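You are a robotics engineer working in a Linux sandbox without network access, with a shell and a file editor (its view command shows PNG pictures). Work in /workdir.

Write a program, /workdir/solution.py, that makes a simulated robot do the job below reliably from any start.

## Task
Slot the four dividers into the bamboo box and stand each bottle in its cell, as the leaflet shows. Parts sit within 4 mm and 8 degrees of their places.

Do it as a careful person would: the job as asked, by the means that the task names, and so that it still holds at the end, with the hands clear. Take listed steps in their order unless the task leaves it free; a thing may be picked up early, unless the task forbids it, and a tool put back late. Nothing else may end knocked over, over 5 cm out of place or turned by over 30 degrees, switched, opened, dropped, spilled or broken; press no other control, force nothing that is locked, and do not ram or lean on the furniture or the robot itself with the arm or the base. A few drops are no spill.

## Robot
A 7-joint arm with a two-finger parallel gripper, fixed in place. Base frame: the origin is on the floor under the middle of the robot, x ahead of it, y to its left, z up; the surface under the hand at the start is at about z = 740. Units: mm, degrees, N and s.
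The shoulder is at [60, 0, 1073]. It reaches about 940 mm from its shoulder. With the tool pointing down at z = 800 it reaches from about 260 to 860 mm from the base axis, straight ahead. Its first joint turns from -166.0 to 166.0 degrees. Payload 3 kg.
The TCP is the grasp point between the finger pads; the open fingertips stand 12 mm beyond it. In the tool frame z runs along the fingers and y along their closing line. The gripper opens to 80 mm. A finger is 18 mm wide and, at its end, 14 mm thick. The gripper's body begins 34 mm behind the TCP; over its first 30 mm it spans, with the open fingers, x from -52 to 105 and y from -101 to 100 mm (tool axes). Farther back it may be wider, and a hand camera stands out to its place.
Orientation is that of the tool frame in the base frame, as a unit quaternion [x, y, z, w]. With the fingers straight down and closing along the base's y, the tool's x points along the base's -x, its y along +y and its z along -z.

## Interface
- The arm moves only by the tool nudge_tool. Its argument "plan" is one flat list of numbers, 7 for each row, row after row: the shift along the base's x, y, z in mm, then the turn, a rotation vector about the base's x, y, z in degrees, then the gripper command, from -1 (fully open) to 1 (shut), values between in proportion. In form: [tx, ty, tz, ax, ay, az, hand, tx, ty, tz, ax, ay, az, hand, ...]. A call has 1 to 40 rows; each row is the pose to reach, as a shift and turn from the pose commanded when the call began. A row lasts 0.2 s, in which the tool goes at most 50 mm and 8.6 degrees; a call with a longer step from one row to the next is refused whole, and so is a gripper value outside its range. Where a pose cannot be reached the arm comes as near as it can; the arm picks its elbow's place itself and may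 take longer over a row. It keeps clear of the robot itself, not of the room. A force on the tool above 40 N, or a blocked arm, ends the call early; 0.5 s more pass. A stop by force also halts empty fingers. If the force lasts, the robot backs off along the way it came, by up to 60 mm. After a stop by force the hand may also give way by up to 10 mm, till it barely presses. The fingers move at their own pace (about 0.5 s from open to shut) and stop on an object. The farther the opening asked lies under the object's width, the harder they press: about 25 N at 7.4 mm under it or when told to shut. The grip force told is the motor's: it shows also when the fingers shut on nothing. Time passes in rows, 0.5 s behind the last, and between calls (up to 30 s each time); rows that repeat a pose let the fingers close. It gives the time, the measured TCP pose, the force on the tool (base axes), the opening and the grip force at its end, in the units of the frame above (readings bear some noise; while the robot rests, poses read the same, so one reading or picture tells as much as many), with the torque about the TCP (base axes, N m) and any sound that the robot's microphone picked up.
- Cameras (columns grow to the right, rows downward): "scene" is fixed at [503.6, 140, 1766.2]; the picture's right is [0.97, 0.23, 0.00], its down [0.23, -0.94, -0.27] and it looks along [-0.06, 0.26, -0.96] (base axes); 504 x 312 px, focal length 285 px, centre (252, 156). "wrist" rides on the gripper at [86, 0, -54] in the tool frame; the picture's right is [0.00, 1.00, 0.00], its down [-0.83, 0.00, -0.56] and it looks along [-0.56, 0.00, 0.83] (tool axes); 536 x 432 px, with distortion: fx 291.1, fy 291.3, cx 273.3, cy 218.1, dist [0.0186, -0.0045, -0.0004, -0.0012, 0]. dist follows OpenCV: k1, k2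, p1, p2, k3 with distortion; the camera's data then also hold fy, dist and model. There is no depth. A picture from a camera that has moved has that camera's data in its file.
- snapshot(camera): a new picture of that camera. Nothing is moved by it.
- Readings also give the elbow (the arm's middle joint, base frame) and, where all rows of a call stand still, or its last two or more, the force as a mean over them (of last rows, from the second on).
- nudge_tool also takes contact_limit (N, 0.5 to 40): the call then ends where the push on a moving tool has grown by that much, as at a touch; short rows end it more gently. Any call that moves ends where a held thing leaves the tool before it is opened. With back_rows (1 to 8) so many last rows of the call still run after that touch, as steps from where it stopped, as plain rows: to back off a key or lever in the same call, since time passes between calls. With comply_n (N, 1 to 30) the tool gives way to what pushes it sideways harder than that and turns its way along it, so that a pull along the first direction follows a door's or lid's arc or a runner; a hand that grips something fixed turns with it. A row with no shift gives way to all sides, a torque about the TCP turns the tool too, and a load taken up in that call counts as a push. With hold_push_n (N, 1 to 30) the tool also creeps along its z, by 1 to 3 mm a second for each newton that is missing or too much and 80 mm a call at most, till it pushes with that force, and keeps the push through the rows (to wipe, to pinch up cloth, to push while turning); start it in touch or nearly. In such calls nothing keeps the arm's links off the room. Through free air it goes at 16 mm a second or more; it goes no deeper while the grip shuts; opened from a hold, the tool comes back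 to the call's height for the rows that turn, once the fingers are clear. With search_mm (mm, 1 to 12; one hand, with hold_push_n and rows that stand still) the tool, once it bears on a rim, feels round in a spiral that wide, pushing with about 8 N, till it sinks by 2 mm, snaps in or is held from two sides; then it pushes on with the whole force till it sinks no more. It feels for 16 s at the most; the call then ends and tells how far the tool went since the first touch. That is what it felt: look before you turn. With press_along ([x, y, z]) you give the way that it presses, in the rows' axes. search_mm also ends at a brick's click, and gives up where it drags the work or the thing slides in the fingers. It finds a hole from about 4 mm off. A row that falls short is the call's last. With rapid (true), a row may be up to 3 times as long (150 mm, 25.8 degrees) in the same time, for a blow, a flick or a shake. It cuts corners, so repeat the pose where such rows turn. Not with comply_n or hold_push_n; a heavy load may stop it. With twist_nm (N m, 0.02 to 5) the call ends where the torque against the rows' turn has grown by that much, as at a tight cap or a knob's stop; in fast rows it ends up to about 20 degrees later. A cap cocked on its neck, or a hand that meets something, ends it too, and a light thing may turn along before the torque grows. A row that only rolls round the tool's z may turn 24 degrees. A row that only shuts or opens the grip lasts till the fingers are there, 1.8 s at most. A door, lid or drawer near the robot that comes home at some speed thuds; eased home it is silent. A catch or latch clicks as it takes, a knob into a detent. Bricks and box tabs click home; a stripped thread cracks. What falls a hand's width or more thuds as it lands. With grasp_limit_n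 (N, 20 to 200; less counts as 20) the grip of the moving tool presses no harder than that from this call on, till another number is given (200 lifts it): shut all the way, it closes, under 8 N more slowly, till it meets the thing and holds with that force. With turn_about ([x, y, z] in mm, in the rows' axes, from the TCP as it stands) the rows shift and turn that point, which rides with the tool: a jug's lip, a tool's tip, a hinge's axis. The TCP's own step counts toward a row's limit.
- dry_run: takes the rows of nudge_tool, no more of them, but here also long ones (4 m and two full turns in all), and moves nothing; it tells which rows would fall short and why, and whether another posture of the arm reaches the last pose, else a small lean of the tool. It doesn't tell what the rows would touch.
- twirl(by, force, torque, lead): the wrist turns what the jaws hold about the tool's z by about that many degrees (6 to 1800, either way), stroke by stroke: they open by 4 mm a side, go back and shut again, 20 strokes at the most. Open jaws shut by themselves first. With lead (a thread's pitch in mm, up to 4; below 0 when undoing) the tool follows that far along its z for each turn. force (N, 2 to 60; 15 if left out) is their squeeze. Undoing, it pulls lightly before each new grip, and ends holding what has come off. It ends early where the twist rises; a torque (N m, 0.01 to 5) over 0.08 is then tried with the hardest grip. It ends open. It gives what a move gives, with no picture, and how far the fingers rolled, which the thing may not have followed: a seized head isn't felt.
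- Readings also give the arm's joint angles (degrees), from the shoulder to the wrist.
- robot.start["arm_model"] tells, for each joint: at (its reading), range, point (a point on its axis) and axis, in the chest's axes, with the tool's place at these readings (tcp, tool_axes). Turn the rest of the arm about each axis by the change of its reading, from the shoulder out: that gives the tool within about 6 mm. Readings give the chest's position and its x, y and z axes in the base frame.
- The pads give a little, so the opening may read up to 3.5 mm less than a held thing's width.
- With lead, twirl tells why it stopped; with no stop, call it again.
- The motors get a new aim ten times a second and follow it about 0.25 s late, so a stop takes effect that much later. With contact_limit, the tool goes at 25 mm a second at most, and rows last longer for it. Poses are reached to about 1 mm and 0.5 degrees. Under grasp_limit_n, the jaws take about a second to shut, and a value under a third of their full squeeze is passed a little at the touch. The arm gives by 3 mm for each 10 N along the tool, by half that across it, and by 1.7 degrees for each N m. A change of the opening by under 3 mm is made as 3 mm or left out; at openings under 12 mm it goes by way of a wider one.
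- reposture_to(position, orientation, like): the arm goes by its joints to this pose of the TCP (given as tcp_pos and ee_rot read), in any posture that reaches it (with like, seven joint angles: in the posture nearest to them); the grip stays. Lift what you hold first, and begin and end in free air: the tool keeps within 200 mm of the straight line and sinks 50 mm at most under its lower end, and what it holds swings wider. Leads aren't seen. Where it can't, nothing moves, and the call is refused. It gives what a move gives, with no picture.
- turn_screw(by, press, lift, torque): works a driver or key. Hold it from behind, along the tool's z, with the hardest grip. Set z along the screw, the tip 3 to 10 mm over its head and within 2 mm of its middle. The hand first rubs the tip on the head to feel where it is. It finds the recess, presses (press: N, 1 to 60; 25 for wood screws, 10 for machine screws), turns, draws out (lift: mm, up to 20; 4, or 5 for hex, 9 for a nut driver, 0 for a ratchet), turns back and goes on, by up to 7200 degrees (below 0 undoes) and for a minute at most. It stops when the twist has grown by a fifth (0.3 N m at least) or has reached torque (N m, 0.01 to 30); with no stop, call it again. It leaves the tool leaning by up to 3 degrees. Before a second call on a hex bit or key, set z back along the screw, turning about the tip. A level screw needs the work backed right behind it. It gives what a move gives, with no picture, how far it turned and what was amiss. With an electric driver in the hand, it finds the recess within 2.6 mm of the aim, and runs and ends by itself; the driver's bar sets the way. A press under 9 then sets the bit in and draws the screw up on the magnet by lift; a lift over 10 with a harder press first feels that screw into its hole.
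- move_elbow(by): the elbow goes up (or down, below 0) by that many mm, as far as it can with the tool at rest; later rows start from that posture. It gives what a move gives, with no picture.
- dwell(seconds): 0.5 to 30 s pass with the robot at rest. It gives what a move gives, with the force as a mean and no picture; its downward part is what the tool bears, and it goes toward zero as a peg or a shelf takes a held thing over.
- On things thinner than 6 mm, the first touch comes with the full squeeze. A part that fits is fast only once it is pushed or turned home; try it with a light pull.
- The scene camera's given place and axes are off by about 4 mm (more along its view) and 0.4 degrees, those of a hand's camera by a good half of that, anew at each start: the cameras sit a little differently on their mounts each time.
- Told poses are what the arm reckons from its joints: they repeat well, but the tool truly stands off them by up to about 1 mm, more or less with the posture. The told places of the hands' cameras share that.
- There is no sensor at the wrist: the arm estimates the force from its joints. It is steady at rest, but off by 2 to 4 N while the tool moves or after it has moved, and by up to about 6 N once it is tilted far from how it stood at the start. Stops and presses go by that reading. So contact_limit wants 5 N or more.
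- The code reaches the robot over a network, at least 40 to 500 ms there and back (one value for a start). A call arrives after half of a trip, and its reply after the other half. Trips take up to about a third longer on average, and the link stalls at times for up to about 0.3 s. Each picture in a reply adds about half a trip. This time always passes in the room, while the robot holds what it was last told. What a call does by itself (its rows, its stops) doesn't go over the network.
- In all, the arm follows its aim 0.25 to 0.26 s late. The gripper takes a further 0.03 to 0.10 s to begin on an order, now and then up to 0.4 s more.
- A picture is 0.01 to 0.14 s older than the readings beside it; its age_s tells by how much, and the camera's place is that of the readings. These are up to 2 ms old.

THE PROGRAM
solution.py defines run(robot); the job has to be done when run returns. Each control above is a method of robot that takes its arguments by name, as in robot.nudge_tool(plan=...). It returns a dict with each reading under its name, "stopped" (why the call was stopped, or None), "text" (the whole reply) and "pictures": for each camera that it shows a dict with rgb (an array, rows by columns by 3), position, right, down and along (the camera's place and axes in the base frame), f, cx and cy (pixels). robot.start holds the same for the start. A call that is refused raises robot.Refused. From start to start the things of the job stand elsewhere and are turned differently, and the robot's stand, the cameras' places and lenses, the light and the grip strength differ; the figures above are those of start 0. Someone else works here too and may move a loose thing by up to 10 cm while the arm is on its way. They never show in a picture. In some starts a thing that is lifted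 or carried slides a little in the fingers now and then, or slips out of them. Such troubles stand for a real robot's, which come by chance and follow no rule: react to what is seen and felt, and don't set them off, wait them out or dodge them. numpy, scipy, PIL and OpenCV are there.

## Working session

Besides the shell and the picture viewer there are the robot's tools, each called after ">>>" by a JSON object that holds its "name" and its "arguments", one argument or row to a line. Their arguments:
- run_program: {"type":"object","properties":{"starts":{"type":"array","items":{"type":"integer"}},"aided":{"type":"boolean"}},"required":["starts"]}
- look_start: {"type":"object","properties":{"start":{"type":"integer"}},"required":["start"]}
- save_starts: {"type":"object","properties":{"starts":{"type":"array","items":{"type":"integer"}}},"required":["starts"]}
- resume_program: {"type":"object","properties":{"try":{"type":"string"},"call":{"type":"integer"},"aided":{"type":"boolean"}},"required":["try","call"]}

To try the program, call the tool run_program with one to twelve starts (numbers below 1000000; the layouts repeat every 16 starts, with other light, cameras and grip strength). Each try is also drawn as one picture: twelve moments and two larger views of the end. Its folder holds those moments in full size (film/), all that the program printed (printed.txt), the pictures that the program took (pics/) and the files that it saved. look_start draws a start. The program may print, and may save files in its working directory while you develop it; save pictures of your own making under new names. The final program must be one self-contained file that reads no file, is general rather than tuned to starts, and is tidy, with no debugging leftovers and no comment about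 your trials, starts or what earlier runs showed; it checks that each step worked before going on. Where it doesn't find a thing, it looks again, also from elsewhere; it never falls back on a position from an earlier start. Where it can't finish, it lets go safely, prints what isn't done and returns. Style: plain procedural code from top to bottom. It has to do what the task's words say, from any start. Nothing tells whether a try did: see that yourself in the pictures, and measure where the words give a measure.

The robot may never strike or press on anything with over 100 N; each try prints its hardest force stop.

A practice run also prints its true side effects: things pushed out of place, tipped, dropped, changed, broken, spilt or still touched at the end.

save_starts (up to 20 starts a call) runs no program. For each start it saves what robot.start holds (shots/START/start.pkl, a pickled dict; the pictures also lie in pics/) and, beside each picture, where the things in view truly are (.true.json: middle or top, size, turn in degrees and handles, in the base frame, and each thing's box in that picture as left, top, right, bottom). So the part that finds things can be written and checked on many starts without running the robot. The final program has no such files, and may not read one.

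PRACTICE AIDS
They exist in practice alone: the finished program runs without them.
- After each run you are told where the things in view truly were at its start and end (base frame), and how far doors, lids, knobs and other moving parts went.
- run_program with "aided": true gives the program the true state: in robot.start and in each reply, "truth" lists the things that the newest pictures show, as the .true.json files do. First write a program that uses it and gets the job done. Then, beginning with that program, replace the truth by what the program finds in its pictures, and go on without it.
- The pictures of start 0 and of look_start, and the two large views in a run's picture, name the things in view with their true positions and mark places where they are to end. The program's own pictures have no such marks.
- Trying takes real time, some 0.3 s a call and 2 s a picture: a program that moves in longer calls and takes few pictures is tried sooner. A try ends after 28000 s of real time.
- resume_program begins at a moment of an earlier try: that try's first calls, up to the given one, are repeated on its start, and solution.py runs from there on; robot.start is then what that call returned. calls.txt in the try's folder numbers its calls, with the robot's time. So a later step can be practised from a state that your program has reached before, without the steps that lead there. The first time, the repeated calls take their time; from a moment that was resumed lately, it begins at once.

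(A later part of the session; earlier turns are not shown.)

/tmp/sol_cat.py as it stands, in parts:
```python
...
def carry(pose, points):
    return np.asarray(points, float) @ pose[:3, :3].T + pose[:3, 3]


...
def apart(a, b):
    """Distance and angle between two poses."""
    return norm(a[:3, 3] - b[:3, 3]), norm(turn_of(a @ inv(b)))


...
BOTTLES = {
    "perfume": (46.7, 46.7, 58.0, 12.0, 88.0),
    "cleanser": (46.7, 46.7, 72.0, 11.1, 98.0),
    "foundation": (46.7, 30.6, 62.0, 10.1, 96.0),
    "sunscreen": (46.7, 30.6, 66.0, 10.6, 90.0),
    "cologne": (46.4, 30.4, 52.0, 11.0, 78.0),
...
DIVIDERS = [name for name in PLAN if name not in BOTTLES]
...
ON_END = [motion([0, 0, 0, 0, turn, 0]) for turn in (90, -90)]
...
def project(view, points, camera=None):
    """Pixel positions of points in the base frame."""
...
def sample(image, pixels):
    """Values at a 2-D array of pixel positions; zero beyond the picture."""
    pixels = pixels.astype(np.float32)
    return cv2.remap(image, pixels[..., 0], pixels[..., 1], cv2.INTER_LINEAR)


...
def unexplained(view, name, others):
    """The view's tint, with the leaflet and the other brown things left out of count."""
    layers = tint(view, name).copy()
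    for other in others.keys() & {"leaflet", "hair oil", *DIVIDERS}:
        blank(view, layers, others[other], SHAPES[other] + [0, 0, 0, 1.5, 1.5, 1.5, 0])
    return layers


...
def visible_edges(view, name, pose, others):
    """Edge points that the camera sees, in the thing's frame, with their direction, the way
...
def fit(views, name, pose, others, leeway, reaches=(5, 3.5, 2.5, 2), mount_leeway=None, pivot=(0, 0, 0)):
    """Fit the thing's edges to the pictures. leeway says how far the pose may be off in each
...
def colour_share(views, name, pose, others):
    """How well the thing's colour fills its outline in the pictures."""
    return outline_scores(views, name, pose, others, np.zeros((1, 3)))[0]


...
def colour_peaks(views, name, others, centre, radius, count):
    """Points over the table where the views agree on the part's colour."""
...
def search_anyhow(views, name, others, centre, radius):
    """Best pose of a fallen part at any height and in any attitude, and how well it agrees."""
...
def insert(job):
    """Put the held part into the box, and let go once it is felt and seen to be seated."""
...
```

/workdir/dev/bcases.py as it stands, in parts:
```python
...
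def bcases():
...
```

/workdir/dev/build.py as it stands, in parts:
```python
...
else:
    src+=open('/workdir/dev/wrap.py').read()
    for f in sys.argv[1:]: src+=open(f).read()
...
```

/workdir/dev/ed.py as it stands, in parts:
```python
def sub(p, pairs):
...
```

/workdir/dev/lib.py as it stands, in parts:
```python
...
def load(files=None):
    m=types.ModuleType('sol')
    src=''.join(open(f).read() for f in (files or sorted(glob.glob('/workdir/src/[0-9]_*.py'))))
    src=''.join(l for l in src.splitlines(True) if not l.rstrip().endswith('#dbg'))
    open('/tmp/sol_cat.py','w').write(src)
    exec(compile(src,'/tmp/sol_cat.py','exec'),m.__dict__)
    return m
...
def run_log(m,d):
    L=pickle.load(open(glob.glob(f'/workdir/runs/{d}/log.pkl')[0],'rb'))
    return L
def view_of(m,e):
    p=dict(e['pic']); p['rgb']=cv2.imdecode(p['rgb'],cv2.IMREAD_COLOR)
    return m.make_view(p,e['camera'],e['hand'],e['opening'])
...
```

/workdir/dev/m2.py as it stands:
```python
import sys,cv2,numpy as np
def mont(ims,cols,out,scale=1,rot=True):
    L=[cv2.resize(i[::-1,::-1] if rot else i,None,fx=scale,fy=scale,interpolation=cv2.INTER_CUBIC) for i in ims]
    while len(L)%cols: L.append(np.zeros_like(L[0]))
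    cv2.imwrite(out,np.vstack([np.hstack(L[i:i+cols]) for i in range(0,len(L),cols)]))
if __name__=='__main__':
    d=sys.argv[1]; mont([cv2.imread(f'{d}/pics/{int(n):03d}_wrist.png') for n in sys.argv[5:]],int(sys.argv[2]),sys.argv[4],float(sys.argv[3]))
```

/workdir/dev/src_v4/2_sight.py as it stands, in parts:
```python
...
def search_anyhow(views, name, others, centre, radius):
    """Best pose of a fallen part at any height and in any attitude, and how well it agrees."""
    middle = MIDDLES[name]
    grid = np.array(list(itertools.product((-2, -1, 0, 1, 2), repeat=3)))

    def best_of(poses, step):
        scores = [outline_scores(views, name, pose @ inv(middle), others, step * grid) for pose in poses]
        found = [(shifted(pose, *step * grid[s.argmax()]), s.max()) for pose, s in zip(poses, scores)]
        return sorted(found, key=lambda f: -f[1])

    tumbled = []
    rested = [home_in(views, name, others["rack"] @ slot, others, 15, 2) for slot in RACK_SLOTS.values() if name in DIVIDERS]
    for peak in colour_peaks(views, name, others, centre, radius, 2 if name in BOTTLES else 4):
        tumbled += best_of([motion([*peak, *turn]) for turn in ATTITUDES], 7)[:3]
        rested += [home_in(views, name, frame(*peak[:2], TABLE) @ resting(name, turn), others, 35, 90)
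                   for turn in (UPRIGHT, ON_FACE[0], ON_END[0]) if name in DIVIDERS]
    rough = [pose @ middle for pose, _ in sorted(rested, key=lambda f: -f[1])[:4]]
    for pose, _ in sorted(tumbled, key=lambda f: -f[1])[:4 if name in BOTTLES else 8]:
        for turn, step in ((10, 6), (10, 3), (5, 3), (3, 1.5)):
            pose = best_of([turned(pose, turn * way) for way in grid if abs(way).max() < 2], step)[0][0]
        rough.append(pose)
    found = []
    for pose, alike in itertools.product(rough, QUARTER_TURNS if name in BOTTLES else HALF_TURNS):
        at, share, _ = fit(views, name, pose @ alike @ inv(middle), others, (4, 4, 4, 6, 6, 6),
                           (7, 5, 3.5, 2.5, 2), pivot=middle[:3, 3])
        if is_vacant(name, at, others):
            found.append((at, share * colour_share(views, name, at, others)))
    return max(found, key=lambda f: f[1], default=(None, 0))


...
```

```bash
cd /workdir; sed -n 341,700p src/4_job.py
```

```text
    costs = [grasp.cost / 2 + strain(job, pose @ grasp.pose) if grasp.for_box or not is_seat else np.inf
             for grasp in grasps_of(name)]
    return SimpleNamespace(pose=pose, is_seat=is_seat, costs=np.array(costs), checked=set())


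def best_move(job, name, start, goals, ignore=()):
    """The best grasp and goal, with the hand clear at both ends. The cost is infinite if there is none."""
    while goals:
        totals = start.costs + [goal.costs for goal in goals]
        g, k = np.unravel_index(totals.argmin(), totals.shape)
        goal, grasp = goals[g], grasps_of(name)[k]
        if totals[g, k] == np.inf:
            break
        if k in start.checked and k in goal.checked:
            return SimpleNamespace(cost=totals[g, k], name=name, grasp=grasp, goal=goal.pose, is_last=goal.is_seat)
        stop = goal if k in start.checked else start
        room = hand_gaps(job, name, grasp, stop.pose @ grasp.pose, not stop.is_seat)
        stop.costs[k] += crowding(name, min(gap for other, gap in room.items() if other not in ignore))
        stop.checked.add(k)
    return SimpleNamespace(cost=np.inf)


def room_round(job, name, pose):
    """How far a part at that pose is from the other things, up to 20 mm."""
    room = gaps(carry(pose, SKINS[name]), without(job, name))
    return min({**room, "table": 20}.values())


def on_table(job, pose, slack=0):
    return cv2.pointPolygonTest(job.known_table, pose[:2, 3], True) >= -slack


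def free_spots(job, name, hands=()):
    """Clear places amid the things, where a part is not in the hands' way."""
    others = without(job, name)
    bulky = {other: pose for other, pose in others.items() if other not in BOTTLES}
    spots = [frame(x, y, TABLE) for x in range(-700, 900, 20) for y in range(-800, 800, 20)]
    spots = [spot for spot in spots if on_table(job, spot) and 380 < bearing(spot)[0] < 700
             and all(norm(carry(hand, (0, 0, -50))[:2] - spot[:2, 3]) > 170 for hand in hands)]
    spots.sort(key=lambda spot: apart(spot, job.poses[name])[0] / 100 + abs(bearing(spot)[0] - 520) / 10
               - min(elbow_room(spot, others), elbow_room(spot, bulky) - 20, 100))
    chosen = []
    for spot in spots:
        if len(chosen) < 6 and all(apart(spot, c)[0] > 70 for c in chosen):
            chosen.append(spot)
    return chosen


def waypoints(job, name, hands=()):
    """Where a part can be set down on the table, in tiers, each one more move from the box:
    upright, then a divider on end (where it stays on the table if it topples), then lying."""
    spots = [spot @ frame(yaw=yaw) for spot in free_spots(job, name, hands) for yaw in range(0, 360, 45)]
    tiers = [spots]
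    if name in DIVIDERS and not stands(job.poses[name]):
        topple = 1.7 * SKINS[name][:, 0].max()
        tiers.append([spot @ resting(name, turn) for spot in spots for turn in ON_END
                      if all(on_table(job, spot @ frame(y=y), 20) for y in both_ways(topple))])
    if not stands(job.poses[name]):
        flat = laid(name, job.poses[name])
        tiers.append([spot @ inv(frame(*(flat @ MIDDLES[name])[:2, 3], TABLE)) @ flat for spot in spots])
    return [[pose for pose in tier if room_round(job, name, pose) > 15] for tier in tiers]


def next_move(job, name, ignore=()):
    """The first move of the cheapest route from where a part is to its seat."""
    start = station(job, name, job.poses[name])
    start.costs += [4 * sum(apart(grasp.pose, failed.pose)[1] < 12 for failed in job.failed_grasps) for grasp in grasps_of(name)]
    goals = [station(job, name, job.poses["box"] @ seat, True) for seat in seats_of(name)]
    best = best_move(job, name, start, goals if stands(start.pose) else [], ignore)
    if best.cost < np.inf:
        return best
    for moves, tier in enumerate(waypoints(job, name), 1):
        if best.cost > 45 * moves:
            stops = [station(job, name, pose) for pose in tier]
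            for stop in stops:
                stop.costs += 25 + best_move(job, name, stop, goals, ignore).cost
            best, goals = min(best, best_move(job, name, start, stops, ignore), key=lambda move: move.cost), stops
    return best


def plan_move(job, name):
    """The next move towards putting a part in, if there is one. A part that is in the way is moved aside first."""
    step = next_move(job, name)
    if step.cost < np.inf:
        return step
    movable = [other for other in PLAN if other not in (name, *job.placed)]
    step = next_move(job, name, movable)
    if step.cost < np.inf:
        hands = [pose @ step.grasp.pose for pose in (job.poses[name], step.goal)]
        near = sorted((gap, other) for hand in hands for other, gap in hand_gaps(job, name, step.grasp, hand, True).items()
                      if other in movable and gap < 12)
        if not near or near[0][0] > 2:
            return step
        for _, other in near:
            goals = [station(job, other, pose) for tier in waypoints(job, other, hands) for pose in tier]
            aside = best_move(job, other, station(job, other, job.poses[other]), goals)
            if aside.cost < np.inf:
                return aside
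    return None


def plan_drag(job, name):
    """For a lying part that cannot be gripped: how to press on it with shut fingers, and the shift to more room."""
    pose, flat = job.poses[name], laid(name, job.poses[name])
    half = (flat @ MIDDLES[name])[2, 3] - TABLE
    flat = shifted(flat, z=max(carry(pose, SKINS[name])[:, 2].min() - TABLE, 0))
    drags = []
    for distance, angle in itertools.product(() if stands(pose) else (30, 55, 80, 120), range(0, 360, 15)):
        way = np.outer((0, 0.1, 0.25, 0.5, 0.75, 1), carry(frame(yaw=angle), (distance, 0, 0)))
        rooms = [room_round(job, name, shifted(pose, *shift)) for shift in way]
        if min(rooms) > min(rooms[0], 0) - 1.5 and rooms[-1] > 5 and on_table(job, shifted(pose, *way[-1]), 15):
            stop = station(job, name, shifted(flat, *way[-1]))
            drags.append((min(best_move(job, name, stop, [stop]).cost, 40) - rooms[-1] + distance / 20, way[-1]))
    presses = [(along, hand_pose(0, 0, half + 12, yaw, pitch)) for along in (0, *both_ways(0.4 * SKINS[name][:, 0].max()))
               for yaw in range(0, 360, 15) for pitch in (0, *both_ways(15, 28))]
    for _, shift in sorted(drags, key=lambda drag: drag[0]):
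        ways = [[shifted(press, *carry(at @ MIDDLES[name], (along, 0, 0))) for at in (pose, shifted(flat, *shift))]
                for along, press in presses]
        for first, last in sorted(ways, key=lambda way: sum(strain(job, hand) for hand in way)):
            if all(reachable(hand) and min(hand_gaps(job, name, make_grasp(hand, 0, 0, 0), hand, True).values()) > 2
                   for hand in (first, (first + last) / 2, last)):
                return SimpleNamespace(name=name, grasp=None, hand=first, shift=shift)
    return None


# ---------------------------------------------------------------- picking and placing

def pick(job, name, grasp):
    """Take the thing and lift it. False if things have turned out to stand otherwise than planned."""
    planned = job.poses[name]
    dbg('grasp', name, vec(grasp.pose), grasp.width, 'roll', round(roll_of(planned @ grasp.pose))) #dbg
    job.opening = 80
    travel(job, viewpoint(job, planned @ grasp.pose))
    view = look(job)
    if not (measure(job, view, name) and check_surroundings(job, view)):
        return False
    hand = job.poses[name] @ grasp.pose
    room = min(hand_gaps(job, name, grasp, hand, True).values())
    if apart(job.poses[name], planned)[1] > 15 or not reachable(hand) or room < 1:
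        return False
    job.opening = grasp.gap
    if not feel_down(job, hand @ frame(z=-42), 5):
        raise Trouble("the hand met something on its way down")
    if not measure(job, look(job), name) or apart(job.poses[name] @ grasp.pose, hand)[1] > 15:
        return False
    hand = job.poses[name] @ grasp.pose
    for back, pace in ((28, 4), (7, 5), (0, 1)) if grasp.dip else ((28, 4), (0, 5)):
        if not feel_down(job, hand @ frame(z=-back), pace, slack=grasp.dip - back):
            raise Trouble("the fingers met something")
    job.grasp, job.in_hand, job.origin = grasp, inv(job.hand) @ job.poses[name], job.poses[name]
    set_opening(job, 0)
    dbg('shut', job.reading['width'], job.reading['gripper_force'], job.reading['force']) #dbg
    if not -3.5 < job.reading["width"] - grasp.width < 3:
        set_opening(job, grasp.gap)
        lose(job, name)
        return False
    job.held, job.held_width = name, job.reading["width"]
    rise(job)
    return True


def drag(job, name, hand, shift):
    """Slide a lying part out of a tight spot, pressing on it with the fingertips."""
    dbg('DRAG', name, np.round(hand[:3, 3]), np.round(shift)) #dbg
    job.opening = 80
    travel(job, viewpoint(job, hand))
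    view = look(job)
    if not (measure(job, view, name) and check_surroundings(job, view)):
        return
    lose(job, name)
    set_opening(job, 0)
    if feel_down(job, hand @ frame(z=-30), 5) and not feel_down(job, shifted(hand, z=-4), 1.5):
        count = int(norm(shift) / 4)
        nudge(job, np.outer(np.arange(1, count + 1) / count, [*shift, 0, 0, 0]), hold_push_n=8, press_along=[0, 0, -1])
    rise(job)


def lower(job, goal, stages):
    """Lower the held thing by stages: shift along it, height, tilt, pace, sway. True if it got there."""
    for along, height, tilt, pace, sway in stages:
        target = shifted(goal @ motion([along, 0, 0, 0, tilt, 0]), z=height) @ inv(job.in_hand)
        if not feel_down(job, target, pace, sway * goal[:3, 0]):
            break
    job.poses[job.held] = job.hand @ job.in_hand
    return abs(job.poses[job.held][2, 3] - goal[2, 3]) < 3.5


def stages_of(job):
    """A short divider sways to find its grooves. The long one goes in with one end first and
    nudges that end home, so that the other end has room."""
    if job.held in BOTTLES:
        return [(0, 52, 0, 3, 0), (0, 40, 0, 4, 0), (0, 8, 0, 5, 0), (0, -6, 0, 2, 0)]
    if job.held != "long divider":
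        return [(0, 52, 0, 3, 0), (0, 34, 0, 2.5, 0), (0, 26.5, 0, 0.43, 1.3), (0, 6, 0, 3, 0), (0, -6, 0, 1.5, 0)]
    end = np.sign(inv(job.in_hand)[0, 3])
    return [(-1.5 * end, 42, 3 * end, 2, 0), (-1.5 * end, 29.5, 3 * end, 1.2, 0), (2.5 * end, 29.5, 3 * end, 1, 0),
            (2.5 * end, 23, 0, 0.7, 0), (1.5 * end, 6, 0, 3, 0), (1.5 * end, -6, 0, 1.5, 0)]


def release(job, pose):
    name, job.held = job.held, None
    job.poses[name] = pose
    set_opening(job, parting_gap(job.grasp))
    rise(job)


def set_down(job, goal):
    """Stand the held thing on the table or in the rack, and let go."""
    travel(job, viewpoint(job, goal @ inv(job.in_hand)))
    measure_held(job, look(job))
    travel(job, cruising(job, goal @ inv(job.in_hand)))
    for aside in (0, *both_ways(0.9, 1.8, 2.7, 3.6)):
        if lower(job, goal @ frame(y=aside), [(0, 20, 0, 5, 0), (0, -6, 0, 1.5, 0)]):
            break
    else:
        lower(job, goal, [(0, -6, 0, 1.5, 0)])
    release(job, goal)


def insert(job):
    """Put the held part into the box, and let go once it is felt and seen to be seated."""
    name = job.held
    for aside in (0, 0, -1.2, 1.2, 0):
        find_lost(job)
        hands = [job.poses["box"] @ seat @ inv(job.in_hand) for seat in seats_of(name)]
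        costs = [strain(job, hand) + crowding(name, 1.5 + min(hand_gaps(job, name, job.grasp, hand, False).values()))
                 for hand in hands]
        if min(costs) == np.inf:
            raise Trouble("the grasp does not suit the place")
        seat = seats_of(name)[np.argmin(costs)]
        travel(job, viewpoint(job, hands[np.argmin(costs)]))
        view = look(job)
        measure_held(job, view)
        if not (measure(job, view, "box") and check_surroundings(job, view)):
            continue
        travel(job, cruising(job, job.poses["box"] @ seat @ inv(job.in_hand)))
        if not feel_down(job, job.poses["box"] @ seat @ frame(z=60) @ inv(job.in_hand), 5):
            continue
        view = look(job)
        measure_held(job, view)
        if not (measure(job, view, "box") and lower(job, job.poses["box"] @ seat @ frame(aside), stages_of(job))):
            continue
        if name in DIVIDERS:
            measure_held(job, look(job))
        dbg('seat', vec(inv(job.poses["box"] @ seat) @ job.poses[name])) #dbg
        if apart(job.poses[name], job.poses["box"] @ seat)[1] < (7 if name in BOTTLES else 2.5):
            release(job, job.poses["box"] @ seat)
            job.placed.append(name)
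            return
    raise Trouble("it does not go in")


def recover(job):
    """After trouble: put back what is held, and bring the hand up."""
    for _ in range(2):
        try:
            if job.held:
                set_down(job, job.origin)
            return rise(job)
        except Trouble as trouble:
            print("While clearing up:", trouble)


def carry_out(job, step):
    if step.grasp is None:
        drag(job, step.name, step.hand, step.shift)
    elif pick(job, step.name, step.grasp):
        if step.is_last:
            insert(job)
            inspect(job, [step.name])
        else:
            set_down(job, step.goal)


def put_in(job, name):
    """Get one part into its place, and see that it is there. It is left for later if no move serves."""
    job.failed_grasps = []
    for _ in range(20):
        find_lost(job)
        if seated(job, name, job.poses[name]):
            if name not in job.placed:
                job.placed.append(name)
            return
        job.cruise = CRUISE + (100 if name == "long divider" and not stands(job.poses[name]) else 0)
        step = plan_move(job, name) or plan_drag(job, name)
        if step is None:
            print(f"{name}: no grasp serves")
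            return
        if step.grasp: dbg('PLAN', step.name, 'cost %.0f' % step.cost, step.is_last, 'ups', job.poses[step.name][2, :3].round(1), step.goal[2, :3].round(1), np.round(step.goal[:3, 3]), 'w', step.grasp.width, [np.r_[np.degrees(np.arccos(-h[2, 2] * 0.99999)), wrist_of(h)].round().astype(int).tolist() for h in (job.poses[step.name] @ step.grasp.pose, step.goal @ step.grasp.pose)]) #dbg
        try:
            carry_out(job, step)
        except Trouble as trouble:
            print(f"{step.name}: {trouble}")
            dbg('TROUBLE', step.name, trouble) #dbg
            if step.grasp and step.name not in job.lost:
                job.failed_grasps.append(step.grasp)
            recover(job)
            lose(job, step.name)


def do_stage(job, names):
    """Put these parts in, and check them all once more."""
    for _ in range(3):
        for name in names:
            if name not in job.placed:
                dbg('=====', name) #dbg
                put_in(job, name)
        inspect(job, [name for name in names if name in job.placed])
        if all(name in job.placed for name in names):
            return
    raise Trouble("a part could not be put in")


def run(robot):
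    job = SimpleNamespace(robot=robot, poses={}, lost={}, placed=[], held=None, opening=80, cruise=CRUISE)
    take_reading(job, robot.start)
    job.aim = job.hand
    job.mount = job.told_mount = inv(job.hand) @ camera_of(robot.start["pictures"]["wrist"])
    scene = camera_of(robot.start["pictures"]["scene"])
    job.ahead = bearing(scene @ frame(z=(TABLE - scene[2, 3]) / scene[2, 2]))[1]
    try:
        calibrate(job)
        for names in STAGES:
            do_stage(job, names)
    except (Trouble, robot.Refused) as trouble:
        print("Stopped:", trouble)
        recover(job)
    print("Not done:", ", ".join(name for name in PLAN if name not in job.placed) or "nothing")
```

```bash
cd /workdir; cat dev/bcases.py; echo ------; cat dev/t40.py; echo -----; cat dev/ev2.sh; cat dev/drop_tail.py; ls; ls runs 2>/dev/null | tail -30
```

```text
from dcases import *
import re
from multiprocessing import Pool
def bcases():
    out=[]
    for d in sorted(glob.glob('../runs/0[12]*/dbg.txt')):
        r=d.split('/')[2]
        if r<'016' or r[:3]=='020': continue
        last=None
        for l in open(d):
            g=re.match(r'\d+ c\d+ p(\d+) spot (.+?) ([-\d.]+) TRUE.*tilt=(\d+)/',l)
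            if g and int(g[1])>6 and 'divider' not in g[2] and g[2]!='box' and int(g[4])>20 and last!=g[2]: out.append((r,int(g[1]),g[2],float(g[3])))
            last=g[2] if g and float(g[3])<=0.22 else (last if not g else None)
    return out
m=load()
def one(c):
    r,k,name,q0=c; L=run_log(m,r); V=[view_of(m,L[q]) for q in (k-1,k)]; e=L[k]
    job=m.SimpleNamespace(poses={n:p for n,p in e['poses'].items() if n!=name},placed=[n for n in e['placed'] if n!=name],held=None)
    last=[x['poses'][name] for x in L[:k] if name in x['poses']][-1]; job.lost={name:last}
    centre=m.carry(V[0]['hand'],(0,0,0))[:2]/2+V[1]['hand'][:2,3]/2; t=np.array(e['truth'][name]['centre']); t0=time.time()
    p,q=m.spot_part(job,V,name,centre,RAD)
    d=np.linalg.norm(m.carry(p,(0,0,m.BOTTLES[name][4]/2))-t)
    return f"{'ok ' if d<4 and q>0.22 else 'BAD'} {r} p{k} {name[:6]} was {q0:.2f} q {q:.2f} d {d:.0f} off {np.linalg.norm(centre-t[:2]):.0f} z {t[2]:.0f} t {time.time()-t0:.0f}"
RAD=float(sys.argv[1]) if len(sys.argv)>1 and __name__=='__main__' else 220
if __name__=='__main__':
    C=bcases(); print(len(C)); I=[int(a) for a in sys.argv[2:]] or range(len(C))
    with Pool(2) as P:
        for i,r in zip(I,P.imap(one,[C[i] for i in I],1)):
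            if r.startswith('BAD') or len(sys.argv)>2: print(i,r,flush=True)
------
from dcases import *
from multiprocessing import Pool
import t23
m=t23.m; C=cases(m)+[('023_start5',18,'long divider',np.array([243,504.]),0),('023_start9',8,'long divider',np.array([417,409.]),0),('023_start9',14,'long divider',np.array([417,430.]),0)]
def one(i):
    r,k,name,c,j=C[i]; L=run_log(m,r); V=[view_of(m,L[q]) for q in (k,k+1)]
    job=t23.J(L,k+1); job.poses.pop(name,None); job.placed=[n for n in job.placed if n!=name]
    job.lost={name:m.frame(*c,900)}
    t=time.time(); m.spot(job,V,name,c,280)
    if name not in job.poses: return f'{i} {name} not found'
    p=job.poses[name]; ok,out=t23.chain(job,name)
    return f'{i} {name[0]} mid {m.carry(p,(0,0,23)).round()} up {p[2,:3].round(2)+0} ok={ok} t={time.time()-t:.0f} '+' | '.join(o.split()[0][:5]+(o[o.index('c='):].split()[0] if 'c=' in o else '') for o in out)
if __name__=='__main__':
    I=[int(a) for a in sys.argv[1:]] or range(len(C))
    with Pool(2) as P:
        for r in P.imap(one,I,1): print(r,flush=True)
-----
#!/bin/bash
for d in /workdir/runs/$1*; do echo "== $(basename $d)"; grep -E "FORCED|TROUBLE|gone|PLAN.*False|DRAG|spot|thud|passed its" $d/dbg.txt | awk '$3!="p2"' | sed 's/np.float64//g; s/ it slipped out of the fingers/ slip/; s/ divider//; s/ False ups//; s/\. /,/g; s/  */ /g; s/ yaw=.* tilt/ t/' | cut -d' ' -f2- | cut -c1-${2:-110}; done

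_nudge = nudge
DROPPED = []
def nudge(job, rows, **options):
    rng = getattr(G, 'rng', None) or np.random.default_rng(int(job.robot.start['pictures']['wrist']['rgb'].sum())); G.rng = rng
    if not hasattr(G, 'victims'): G.victims = list(rng.permutation(VICTIMS)[:NV]); print('victims', [str(v) for v in G.victims])
    if job.held in G.victims and job.held not in DROPPED and job.hand[2, 3] > TABLE + 110 and not options and norm(rows[-1][:3]) > 60 and (norm(rows[-1][:2]) > 60 or rng.random() < 0.4):
        DROPPED.append(job.held)
        k = int(rng.uniform(0.05, FAR) * len(rows))
        plan = [float(v) for i, row in enumerate(rows[:k + 2]) for v in (*row, 1 if i < k else -0.3)]
        take_reading(job, job.robot.nudge_tool(plan=plan)); job.aim = job.hand
        dbg('FORCED DROP', job.held, job.hand[:3, 3], job.reading['width'])
        if job.reading['width'] < job.held_width + 3: take_reading(job, job.robot.nudge_tool(plan=[0.] * 6 + [-0.3]))
        rows = [np.zeros(6)]
    _nudge(job, rows, **options)
dev
pics
runs
shots
solution.py
src
start0
021_start37
021_start39
021_start42
021_start43
022_start0
022_start1
022_start11
022_start12
022_start14
022_start15
022_start2
022_start3
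022_start5
022_start7
022_start8
022_start9
023_start0
023_start3
023_start5
023_start9
024_start0
024_start11
024_start2
024_start5
025_start1
025_start10
025_start13
025_start14
025_start4
025_start7
```

```bash
cd /workdir/dev; export OMP_NUM_THREADS=1; cat ed.py; cat > /tmp/e.py <<'E'
import sys; sys.path.insert(0,'/workdir/dev')
from ed import sub
sub('2_sight.py',[("centre, radius, 2 if name in BOTTLES else 4):","centre, radius, 4):"),
("for turn in (UPRIGHT, ON_FACE[0], ON_END[0]) if name in DIVIDERS]","for turn in (UPRIGHT, ON_FACE[0], ON_END[0])]")])
E
python3 /tmp/e.py; cd ..; python3 dev/build.py; cd dev; time python3 bcases.py 220 14 16 18 20
```

```text
def sub(p, pairs):
    p='/workdir/src/'+p; s=open(p).read()
    for a,b in pairs:
        if isinstance(a,tuple):
            i=s.index(a[0]); j=s.index(a[1],i) if a[1] else len(s); s=s[:i]+b+s[j:]
        else:
            assert s.count(a)>=1,(p,a); s=s.replace(a,b)
    open(p,'w').write(s)
1611 lines
27
14 BAD 025_start1 p68 cleans was 0.68 q 0.35 d 46 off 234 z 818 t 13
16 BAD 025_start10 p41 perfum was 0.40 q 0.36 d 29 off 54 z 763 t 14
18 BAD 025_start10 p67 cleans was 0.09 q 0.11 d 31 off 169 z 763 t 14
20 BAD 025_start14 p82 hair o was 0.04 q 0.04 d 37 off 69 z 755 t 13
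real	0m28.347s
user	0m55.282s
sys	0m0.209s
```

```bash
cd /workdir/dev; export OMP_NUM_THREADS=1; cat pm.py; cat dcases.py; python3 pm.py 025_start10:40,41,66,67 025_start14:81,82
```

```text
# pm.py run idx... : montage of run pictures
import sys,glob,cv2,numpy as np
ims=[]
for a in sys.argv[1:]:
    r,ks=a.split(':')
    fs=sorted(glob.glob(f'/workdir/runs/{r}/pics/*wrist.png'))
    for k in ks.split(','):
        im=cv2.imread(fs[int(k)]); cv2.putText(im,r[-7:]+' '+fs[int(k)].split('/')[-1][:3],(5,20),0,0.6,(0,0,255),2); ims.append(im)
while len(ims)%3: ims.append(np.zeros_like(ims[0]))
cv2.imwrite('/workdir/dev/a.png',np.vstack([np.hstack(ims[i:i+3]) for i in range(0,len(ims),3)]))
from lib import *
import pickle
def cases(m):
    out=[]
    for d in sorted(glob.glob('../runs/022_*/cases.pkl')):
        r=d.split('/')[2]; L=run_log(m,r)
        for j,(name,k,last) in enumerate(pickle.load(open(d,'rb'))): out.append((r,k,name,last[:2,3],j))
    for d in sorted(glob.glob('../runs/019_*')):
        r=d.split('/')[-1]
        for l in open(d+'/dbg.txt'):
            if 'FORCED' in l:
                out.append((r,int(l.split()[2][1:])+1,l.split('DROP ')[1].split(' [')[0],np.array([float(x) for x in l.split('[')[1].split(']')[0].split()[:2]]),0))
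    return out
def cropv(m,v,c3,h=90,S=220,things=()):
    c=m.project(v,np.array([c3],float))[0]; s=S/2/h
    im=cv2.warpAffine(np.clip(v['rgb']*200,0,255).astype(np.uint8)[...,::-1],np.array([[s,0,S/2-s*c[0]],[0,s,S/2-s*c[1]]]),(S,S),flags=cv2.INTER_CUBIC)
    for n,p,oth in things:
        l=m.visible_edges(v,n,p,oth)[0]
        if len(l):
            for q in (m.project(v,m.carry(p,l))-c)*s+S/2: cv2.circle(im,(int(round(q[0])),int(round(q[1]))),0,(0,255,0),-1)
    return im
if __name__=='__main__':
    m=load(); ims=[]
    for i,(r,k,name,c,j) in enumerate(cases(m)):
        L=run_log(m,r); v=view_of(m,L[k+1]); im=cropv(m,v,[*c,750],130,220); cv2.putText(im,f'{i} {r[-7:]} {name[0]}{name[-1]}',(2,12),0,0.45,(0,0,255),1); ims.append(im)
    mont(ims,7,'a.png',1,False)
```

View /workdir/dev/a.png

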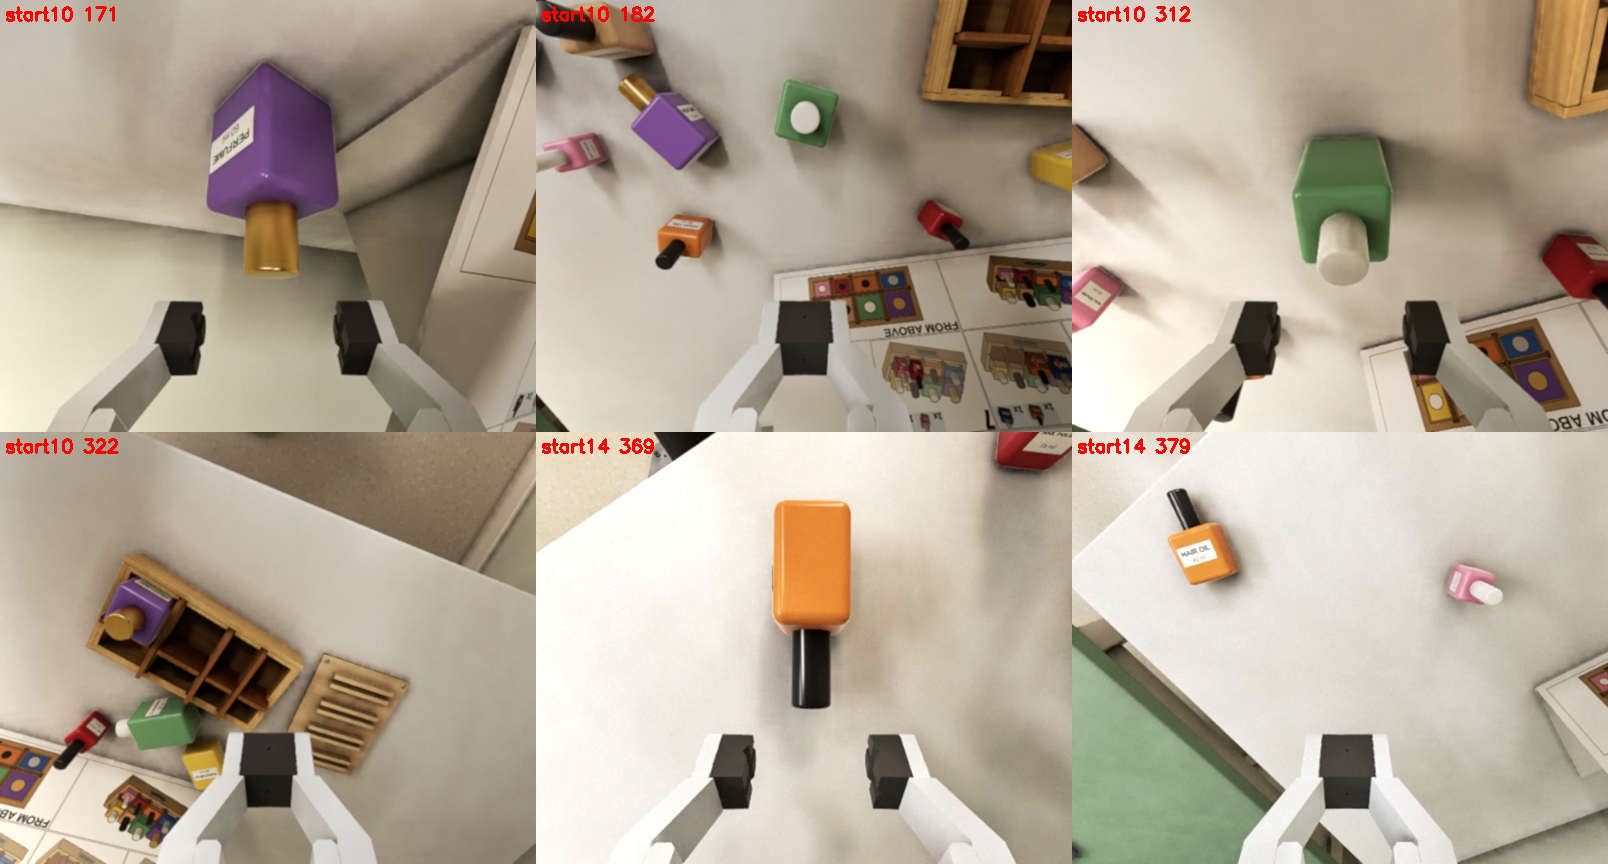

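```bash
cd /workdir/dev; export OMP_NUM_THREADS=1; cat lib.py; ls ../runs/025_start14/pics | head -5; ls ../runs/025_start14/pics/*wrist.png | wc -l; python3 -c "
from lib import *
m=load(); print(len(run_log(m,'025_start14')))"; grep -n -E " p8[1-9] | p9[0-3] " ../runs/025_start14/dbg.txt | grep -v move | cut -c1-200; cat build.py
```

```text
import sys,pickle,time,glob,numpy as np,cv2
sys.path.insert(0,'/workdir/dev')
from m2 import mont
import types
def load(files=None):
    m=types.ModuleType('sol')
    src=''.join(open(f).read() for f in (files or sorted(glob.glob('/workdir/src/[0-9]_*.py'))))
    src=''.join(l for l in src.splitlines(True) if not l.rstrip().endswith('#dbg'))
    open('/tmp/sol_cat.py','w').write(src)
    exec(compile(src,'/tmp/sol_cat.py','exec'),m.__dict__)
    return m
NAMES=['box','long divider','short divider 1','short divider 2','short divider 3','perfume','cleanser','foundation','sunscreen','cologne','hair oil','red polish','pink polish']
def hand_of(m,r):
    T=np.eye(4); T[:3,:3]=m.Rotation.from_quat(r['ee_rot']).as_matrix(); T[:3,3]=r['tcp_pos']; return T
def truth_of(m,th):
    th=[t for t in th if 'leaf' not in t['name'] and 'sheet' not in t['name']]
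    return {n:m.frame(t['centre'][0],t['centre'][1],t['foot_top_z'][0],t['yaw']) for n,t in zip(NAMES,th)} if len(th)==13 else None
def draw(m,view,things,scale=2,img=None,others=True):
    im=np.clip(view['rgb']*200,0,255).astype(np.uint8)[...,::-1]
    im=cv2.resize(im,None,fx=scale,fy=scale,interpolation=cv2.INTER_CUBIC)
    for n,p in things.items():
        if n not in m.EDGES: continue
        oth={k:v for k,v in things.items() if k!=n and k!='full rack'} if others else {}
        l,_,_,o=m.visible_edges(view,n,p,oth)
        if len(l)==0: continue
        px=(m.project(view,m.carry(p,l))+0.5)*scale-0.5
        for q,oo in zip(px,o): cv2.circle(im,(int(round(q[0])),int(round(q[1]))),0 if scale<3 else 1,(0,255,0) if oo else (255,0,255),-1)
    return im
def told_of(m,p):
    T=np.eye(4); T[:3,:3]=m.Rotation.from_matrix(np.array([p['right'],p['down'],p['along']]).T).as_matrix(); T[:3,3]=p['position']; return T
def log_views(m,n):
    st,L=pickle.load(open(f'/workdir/runs/007_start{n}/log.pkl','rb'))
    M=np.linalg.inv(hand_of(m,st))@told_of(m,st['pictures']['wrist'])
    V={}
    for t,r in L:
        p=r['pictures']['wrist']
        V.setdefault(t,[]).append({**m.make_view(p,told_of(m,p),told_of(m,p)@np.linalg.inv(M),80),'told':told_of(m,p)})
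    return V,truth_of(m,st['truth']),st
STARTS=[1,3,4,5,7,9,10,11,13,14]
def run_log(m,d):
    L=pickle.load(open(glob.glob(f'/workdir/runs/{d}/log.pkl')[0],'rb'))
    return L
def view_of(m,e):
    p=dict(e['pic']); p['rgb']=cv2.imdecode(p['rgb'],cv2.IMREAD_COLOR)
    return m.make_view(p,e['camera'],e['hand'],e['opening'])
def true_pose(m,e,name):
    t=e['truth'][name]; h=t['size'][2]/2 if not t['tilt'] else (m.BOTTLES[name][4]/2 if name in m.BOTTLES else 23)
    return m.frame(t['centre'][0],t['centre'][1],t['centre'][2]-h,t['yaw'])
def vec(m,p): return np.r_[p[:3,3],m.turn_of(p)]
np.set_printoptions(precision=2,suppress=True,linewidth=200)
000_scene.json
000_scene.png
000_wrist.json
000_wrist.png
003_wrist.json
147
146
454:644 c338 p82 candidates [0.04, 0.0, 0.0]
455:644 c338 p82 spot hair oil 0.04 TRUE d=[  1. -25.  27.] yaw=7.7 tilt=90/0.0
459:659 c344 p85 candidates [0.21, 0.0, 0.0]
460:659 c344 p85 spot hair oil 0.21 TRUE d=[  8.3 -18.3  27. ] yaw=-84.6 tilt=90/0.0
465:680 c352 p89 fallen hair oil shares 0.93 0.87 [2.  1.4]
466:680 c352 p89 candidates [0.09, -0.09, 0.4]
467:680 c352 p89 spot hair oil 0.4 TRUE d=[ 1.1 -0.7  0.2] yaw=-40.7 tilt=90/90.0
468:680 c352 p89 PLAN hair oil cost 66 False ups [ 0.  1. -0.] [0. 0. 1.] [520. 300. 740.] w 17.0 [[25, 565, 11, 24], [65, 632, 51, 17]]
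469:680 c352 p89 grasp hair oil [  0.     4.08  73.9   87.26 -87.26  55.59] 17.0 roll 21
472:699 c355 p90 measure hair oil 0.66 TRUE d=[ 0.1 -0.2  0.2] yaw=-44.9 tilt=90/90.0
474:707 c357 p91 measure hair oil 0.34 TRUE d=[ 0.7 -1.7  0.2] yaw=33.8 tilt=90/90.0
478:711 c360 p91 shut 17.3 39.1 [1.5, -0.3, -1.3]
484:721 c365 p91 ELBOW [64.6, 40.1, -20.9, 89.7, -29.6, 101.5, -39.8] [199.0, 224.9, 1265.0]
485:722 c366 p91 ELBOW after [64.6, 40.1, -20.9, 89.7, -29.6, 101.4, -39.8] [198.9, 223.9, 1264.7] [ 0.12  0.16  0.34 -0.04 -0.12 -0.01] 17.3
486:722 c367 p92 held hair oil 0.69 change [ 0.11  1.28  1.42 -0.92 -0.96 -0.42] TRUE d=[-0.5 -1.4 -0.8] yaw=-0.5 tilt=1/1.2
488:728 c369 p92 TEXT [519.8, 303.0, 811.5] [-0.8, 0.2, 0.0] stopped in row 18: the force on the tool changed b []
493:736 c372 p92 PLAN hair oil cost 0 True ups [0. 0. 1.] [-0.  0.  1.] [422. 603. 748.] w 17.0 [[0, 464, 28, 22], [0, 617, 46, 39]]
494:736 c372 p92 grasp hair oil [   0.      0.     75.   -137.89  115.7     0.  ] 17.0 roll 67
496:739 c374 p93 measure hair oil 0.3 TRUE d=[ 0.5 -0.2  0. ] yaw=0.6 tilt=0/0.0
import glob,sys
src=''.join(open(f).read() for f in sorted(glob.glob('/workdir/src/[0-9]_*.py')))
if 'final' in sys.argv: src=''.join(l for l in src.splitlines(True) if not l.rstrip().endswith('#dbg'))
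else:
    src+=open('/workdir/dev/wrap.py').read()
    for f in sys.argv[1:]: src+=open(f).read()
compile(src,'solution.py','exec')
open('/workdir/solution.py','w').write(src)
print(len(src.splitlines()),'lines')
```

```bash
cd /workdir/dev; export OMP_NUM_THREADS=1; cat > t41.py <<'E'
from bcases import *
C=bcases(); ims=[]
for i in map(int,sys.argv[1:]):
    r,k,name,q0=C[i]; L=run_log(m,r); V=[view_of(m,L[q]) for q in (k-1,k)]; e=L[k]
    oth={n:p for n,p in e['poses'].items() if n!=name}
    centre=V[0]['hand'][:2,3]/2+V[1]['hand'][:2,3]/2; t=np.array(e['truth'][name]['centre'])
    print(i,name,t,[p.round().tolist() for p in m.colour_peaks(V,name,oth,centre,220,4)])
    for v in V:
        im=np.clip(v['rgb']*200,0,255).astype(np.uint8)[...,::-1].copy()
        l=m.unexplained(v,name,oth); ims.append(im); ims.append(np.dstack([l[...,0]*255,l[...,0]*255,np.maximum(l[...,0]*255,(1-l[...,1])*120)]).astype(np.uint8))
        px=m.project(v,t[None])[0].astype(int)
        if 0<px[0]<536 and 0<px[1]<432: print(v['hsv'][px[1]-10:px[1]+11:10,px[0]-10:px[0]+11:10].reshape(-1,3).T)
cv2.imwrite('a.png',cv2.resize(np.vstack([np.hstack(ims[i:i+4]) for i in range(0,len(ims),4)]),None,fx=0.7,fy=0.7,interpolation=cv2.INTER_AREA))
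E
python3 t41.py 16 18 20
```

```text
16 perfume [547. 290. 763.] [[554.0, 304.0, 775.0], [538.0, 304.0, 823.0], [530.0, 336.0, 743.0], [562.0, 264.0, 743.0]]
[[271.82 272.   275.09 271.84 271.57 272.06 272.22 271.84 271.8 ]
 [  0.5    0.5    0.43   0.5    0.49   0.5    0.5    0.5    0.49]
 [  0.8    0.79   0.59   0.8    0.8    0.79   0.8    0.8    0.8 ]]
[[ 31.09 275.13 273.71 274.19 274.36 273.83 274.47 274.35 274.04]
 [  0.73   0.45   0.5    0.41   0.49   0.5    0.49   0.5    0.5 ]
 [  0.37   0.79   0.75   0.9    0.77   0.75   0.76   0.76   0.74]]
18 cleanser [389. 618. 763.] [[392.0, 642.0, 743.0], [368.0, 618.0, 783.0], [360.0, 586.0, 823.0], [408.0, 594.0, 759.0]]
[[106.68  56.01 112.52 114.15 114.59 113.41 115.02 114.09 112.54]
 [  0.1    0.05   0.33   0.33   0.34   0.34   0.33   0.34   0.35]
 [  0.88   0.97   0.55   0.73   0.7    0.7    0.71   0.7    0.7 ]]
[[111.3   88.65  35.23 114.61 113.55 112.45 110.85 111.76 113.61]
 [  0.34   0.1    0.06   0.28   0.29   0.34   0.36   0.36   0.35]
 [  0.55   0.81   0.91   0.73   0.71   0.64   0.6    0.6    0.62]]
20 hair oil [663.  76. 755.] [[675.0, 106.0, 751.0], [667.0, 122.0, 799.0], [651.0, 138.0, 863.0], [699.0, 82.0, 791.0]]
[[327.65  31.93  32.31  32.17  32.39  31.67  30.53 214.13 196.37]
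 [  0.01   0.64   0.56   0.67   0.69   0.7    0.3    0.05   0.01]
 [  0.59   0.68   1.07   1.01   1.02   1.01   1.03   1.14   0.88]]
[[ 28.05  14.85  29.12  34.03  33.21  32.4   33.03  30.41 206.54]
 [  0.07   0.25   0.49   0.62   0.69   0.73   0.7    0.32   0.04]
 [  0.55   0.13   0.83   1.09   1.04   1.02   1.03   1.05   1.18]]
```

View /workdir/dev/a.png

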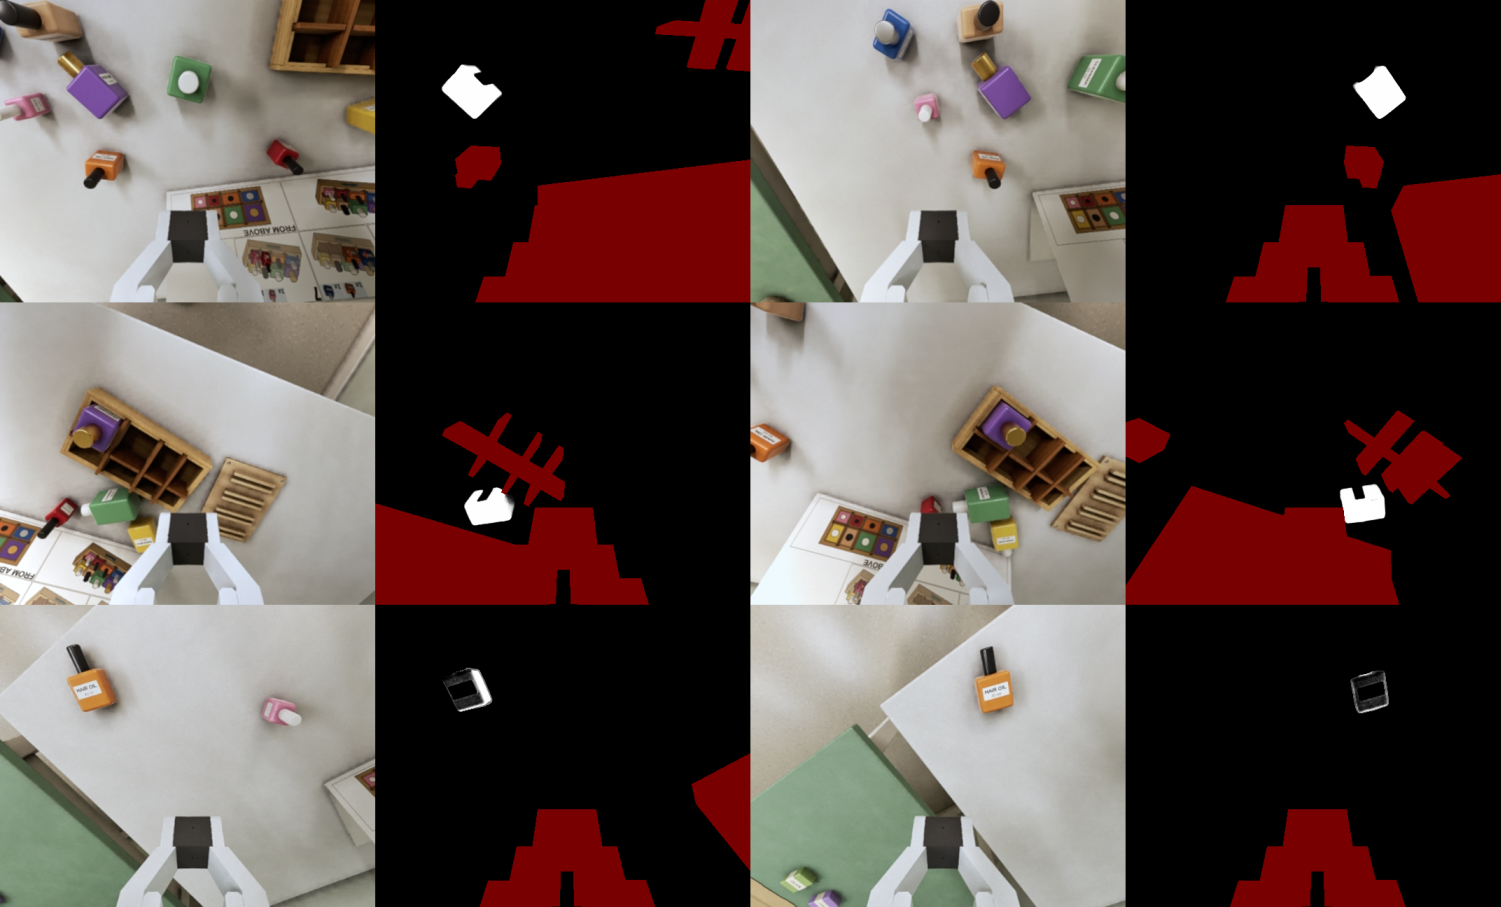

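```bash
cd /workdir/dev; export OMP_NUM_THREADS=1; cat > t42.py <<'E'
from bcases import *
C=bcases(); ims=[]
vac=m.is_vacant
for i in map(int,sys.argv[1:]):
    r,k,name,q0=C[i]; L=run_log(m,r); V=[view_of(m,L[q]) for q in (k-1,k)]; e=L[k]
    oth={n:p for n,p in e['poses'].items() if n!=name}
    centre=V[0]['hand'][:2,3]/2+V[1]['hand'][:2,3]/2; t=np.array(e['truth'][name]['centre'])
    for n in m.BOTTLES:
        if n in oth and n in e['truth']:
            d=np.linalg.norm(m.carry(oth[n],(0,0,m.BOTTLES[n][4]/2))-e['truth'][n]['centre'])
            if d>3: print('  stale',n,d.round())
    R=[]
    def spy(name,at,o):
        ok=vac(name,at,o); sh=m.fit(V,name,at,o,m.LOOSE,(2,))[1]; c=m.colour_share(V,name,at,o)
        R.append((sh*c,sh,c,ok,np.linalg.norm(m.carry(at,(0,0,m.BOTTLES[name][4]/2))-t),at)); return ok
    m.is_vacant=spy
    p,q=m.search_anyhow(V,name,oth,centre,220)
    R.sort(key=lambda r:-r[0]); print(i,name,q)
    seen=[]
    for r_ in R:
        if any(m.apart(r_[5],s)[0]<3 and m.apart(r_[5],s)[1]<5 for s in seen): continue
        seen.append(r_[5]); print('  q %.2f share %.2f col %.2f vac %s d %.0f'%r_[:5], r_[5][2,:3].round(1))
        if len(seen)>=6: break
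E
python3 t42.py 16 18 14
cat > t43.py <<'E'
from lib import *
m=load(); rows=[]
for d in sorted(glob.glob('../runs/02[015]_*')):
    r=d.split('/')[-1]
    try: L=run_log(m,r)
    except Exception: continue
    for e in L[3::3]:
        n='hair oil'
        if n not in e['poses'] or n not in e['truth']: continue
        p=e['poses'][n]
        if np.linalg.norm(m.carry(p,(0,0,42))-e['truth'][n]['centre'])>2: continue
        v=view_of(m,e); l,_,o,ol=m.visible_edges(v,n,p,{k:x for k,x in e['poses'].items() if k!=n})
        if ol.sum()<10: continue
        px=m.project(v,m.carry(p,(l-5*o)[ol])); h=m.sample(v['hsv'],px[None])[0]
        rows.append(h[h[:,1]>0.3])
H=np.vstack(rows); np.save('/tmp/H.npy',H)
for lo in np.arange(0.2,1.3,0.1):
    s=H[(H[:,2]>=lo)&(H[:,2]<lo+0.1)]
    if len(s)>10: print('%.1f'%lo,len(s),np.percentile(s[:,0],[5,50,95]),np.percentile(s[:,1],[5,50,95]))
E
python3 t43.py
```

```text
  stale cleanser 3.0
  stale foundation 25.0
  stale hair oil 4.0
16 perfume 0.4227755026150174
  q 0.67 share 0.86 col 0.79 vac False d 1 [-1.  -0.1 -0. ]
  q 0.65 share 0.84 col 0.78 vac False d 1 [ 1.  0. -0.]
  q 0.53 share 0.67 col 0.79 vac False d 1 [-0.1  1.  -0. ]
  q 0.52 share 0.65 col 0.80 vac False d 1 [ 0. -1. -0.]
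  q 0.45 share 0.66 col 0.67 vac False d 25 [ 0.1 -0.1 -1. ]
  q 0.44 share 0.57 col 0.78 vac True d 29 [-1.  -0.   0.1]
  stale sunscreen 77.0
  stale hair oil 4.0
18 cleanser 0.053565838684412025
  q 0.69 share 0.87 col 0.80 vac False d 2 [-1.  0. -0.]
  q 0.69 share 0.86 col 0.80 vac False d 1 [ 1. -0. -0.]
  q 0.59 share 0.73 col 0.81 vac False d 2 [-0.1 -1.  -0. ]
  q 0.59 share 0.72 col 0.81 vac False d 2 [0. 1. 0.]
  q 0.53 share 0.69 col 0.78 vac False d 26 [1.  0.  0.2]
  q 0.52 share 0.67 col 0.77 vac False d 27 [-1.  -0.   0.1]
  stale foundation 9.0
  stale hair oil 3.0
  stale red polish 3.0
14 cleanser 0.407780731218959
  q 0.41 share 0.58 col 0.71 vac True d 46 [-0.3  0.5 -0.8]
  q 0.35 share 0.55 col 0.63 vac True d 36 [-0.3  0.5 -0.8]
  q 0.34 share 0.51 col 0.66 vac True d 36 [ 0.5  0.2 -0.8]
  q 0.34 share 0.50 col 0.68 vac False d 48 [ 0.5  0.3 -0.8]
  q 0.32 share 0.58 col 0.54 vac True d 24 [ 0.2  0.4 -0.9]
  q 0.27 share 0.41 col 0.65 vac True d 19 [-0.3 -0.5  0.8]
0.2 48 [19.3  22.1  29.99] [0.38 0.84 0.94]
0.3 82 [20.84 24.11 29.69] [0.51 0.83 0.91]
0.4 176 [20.68 23.49 25.42] [0.64 0.82 0.89]
0.5 260 [21.14 23.85 25.43] [0.61 0.79 0.85]
0.6 328 [21.53 23.9  25.1 ] [0.56 0.78 0.83]
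0.7 311 [21.4  24.08 25.51] [0.45 0.75 0.81]
0.8 239 [23.13 24.58 26.56] [0.42 0.71 0.79]
0.9 231 [23.11 27.13 30.24] [0.37 0.66 0.76]
1.0 71 [23.9  30.68 32.7 ] [0.34 0.61 0.71]
```

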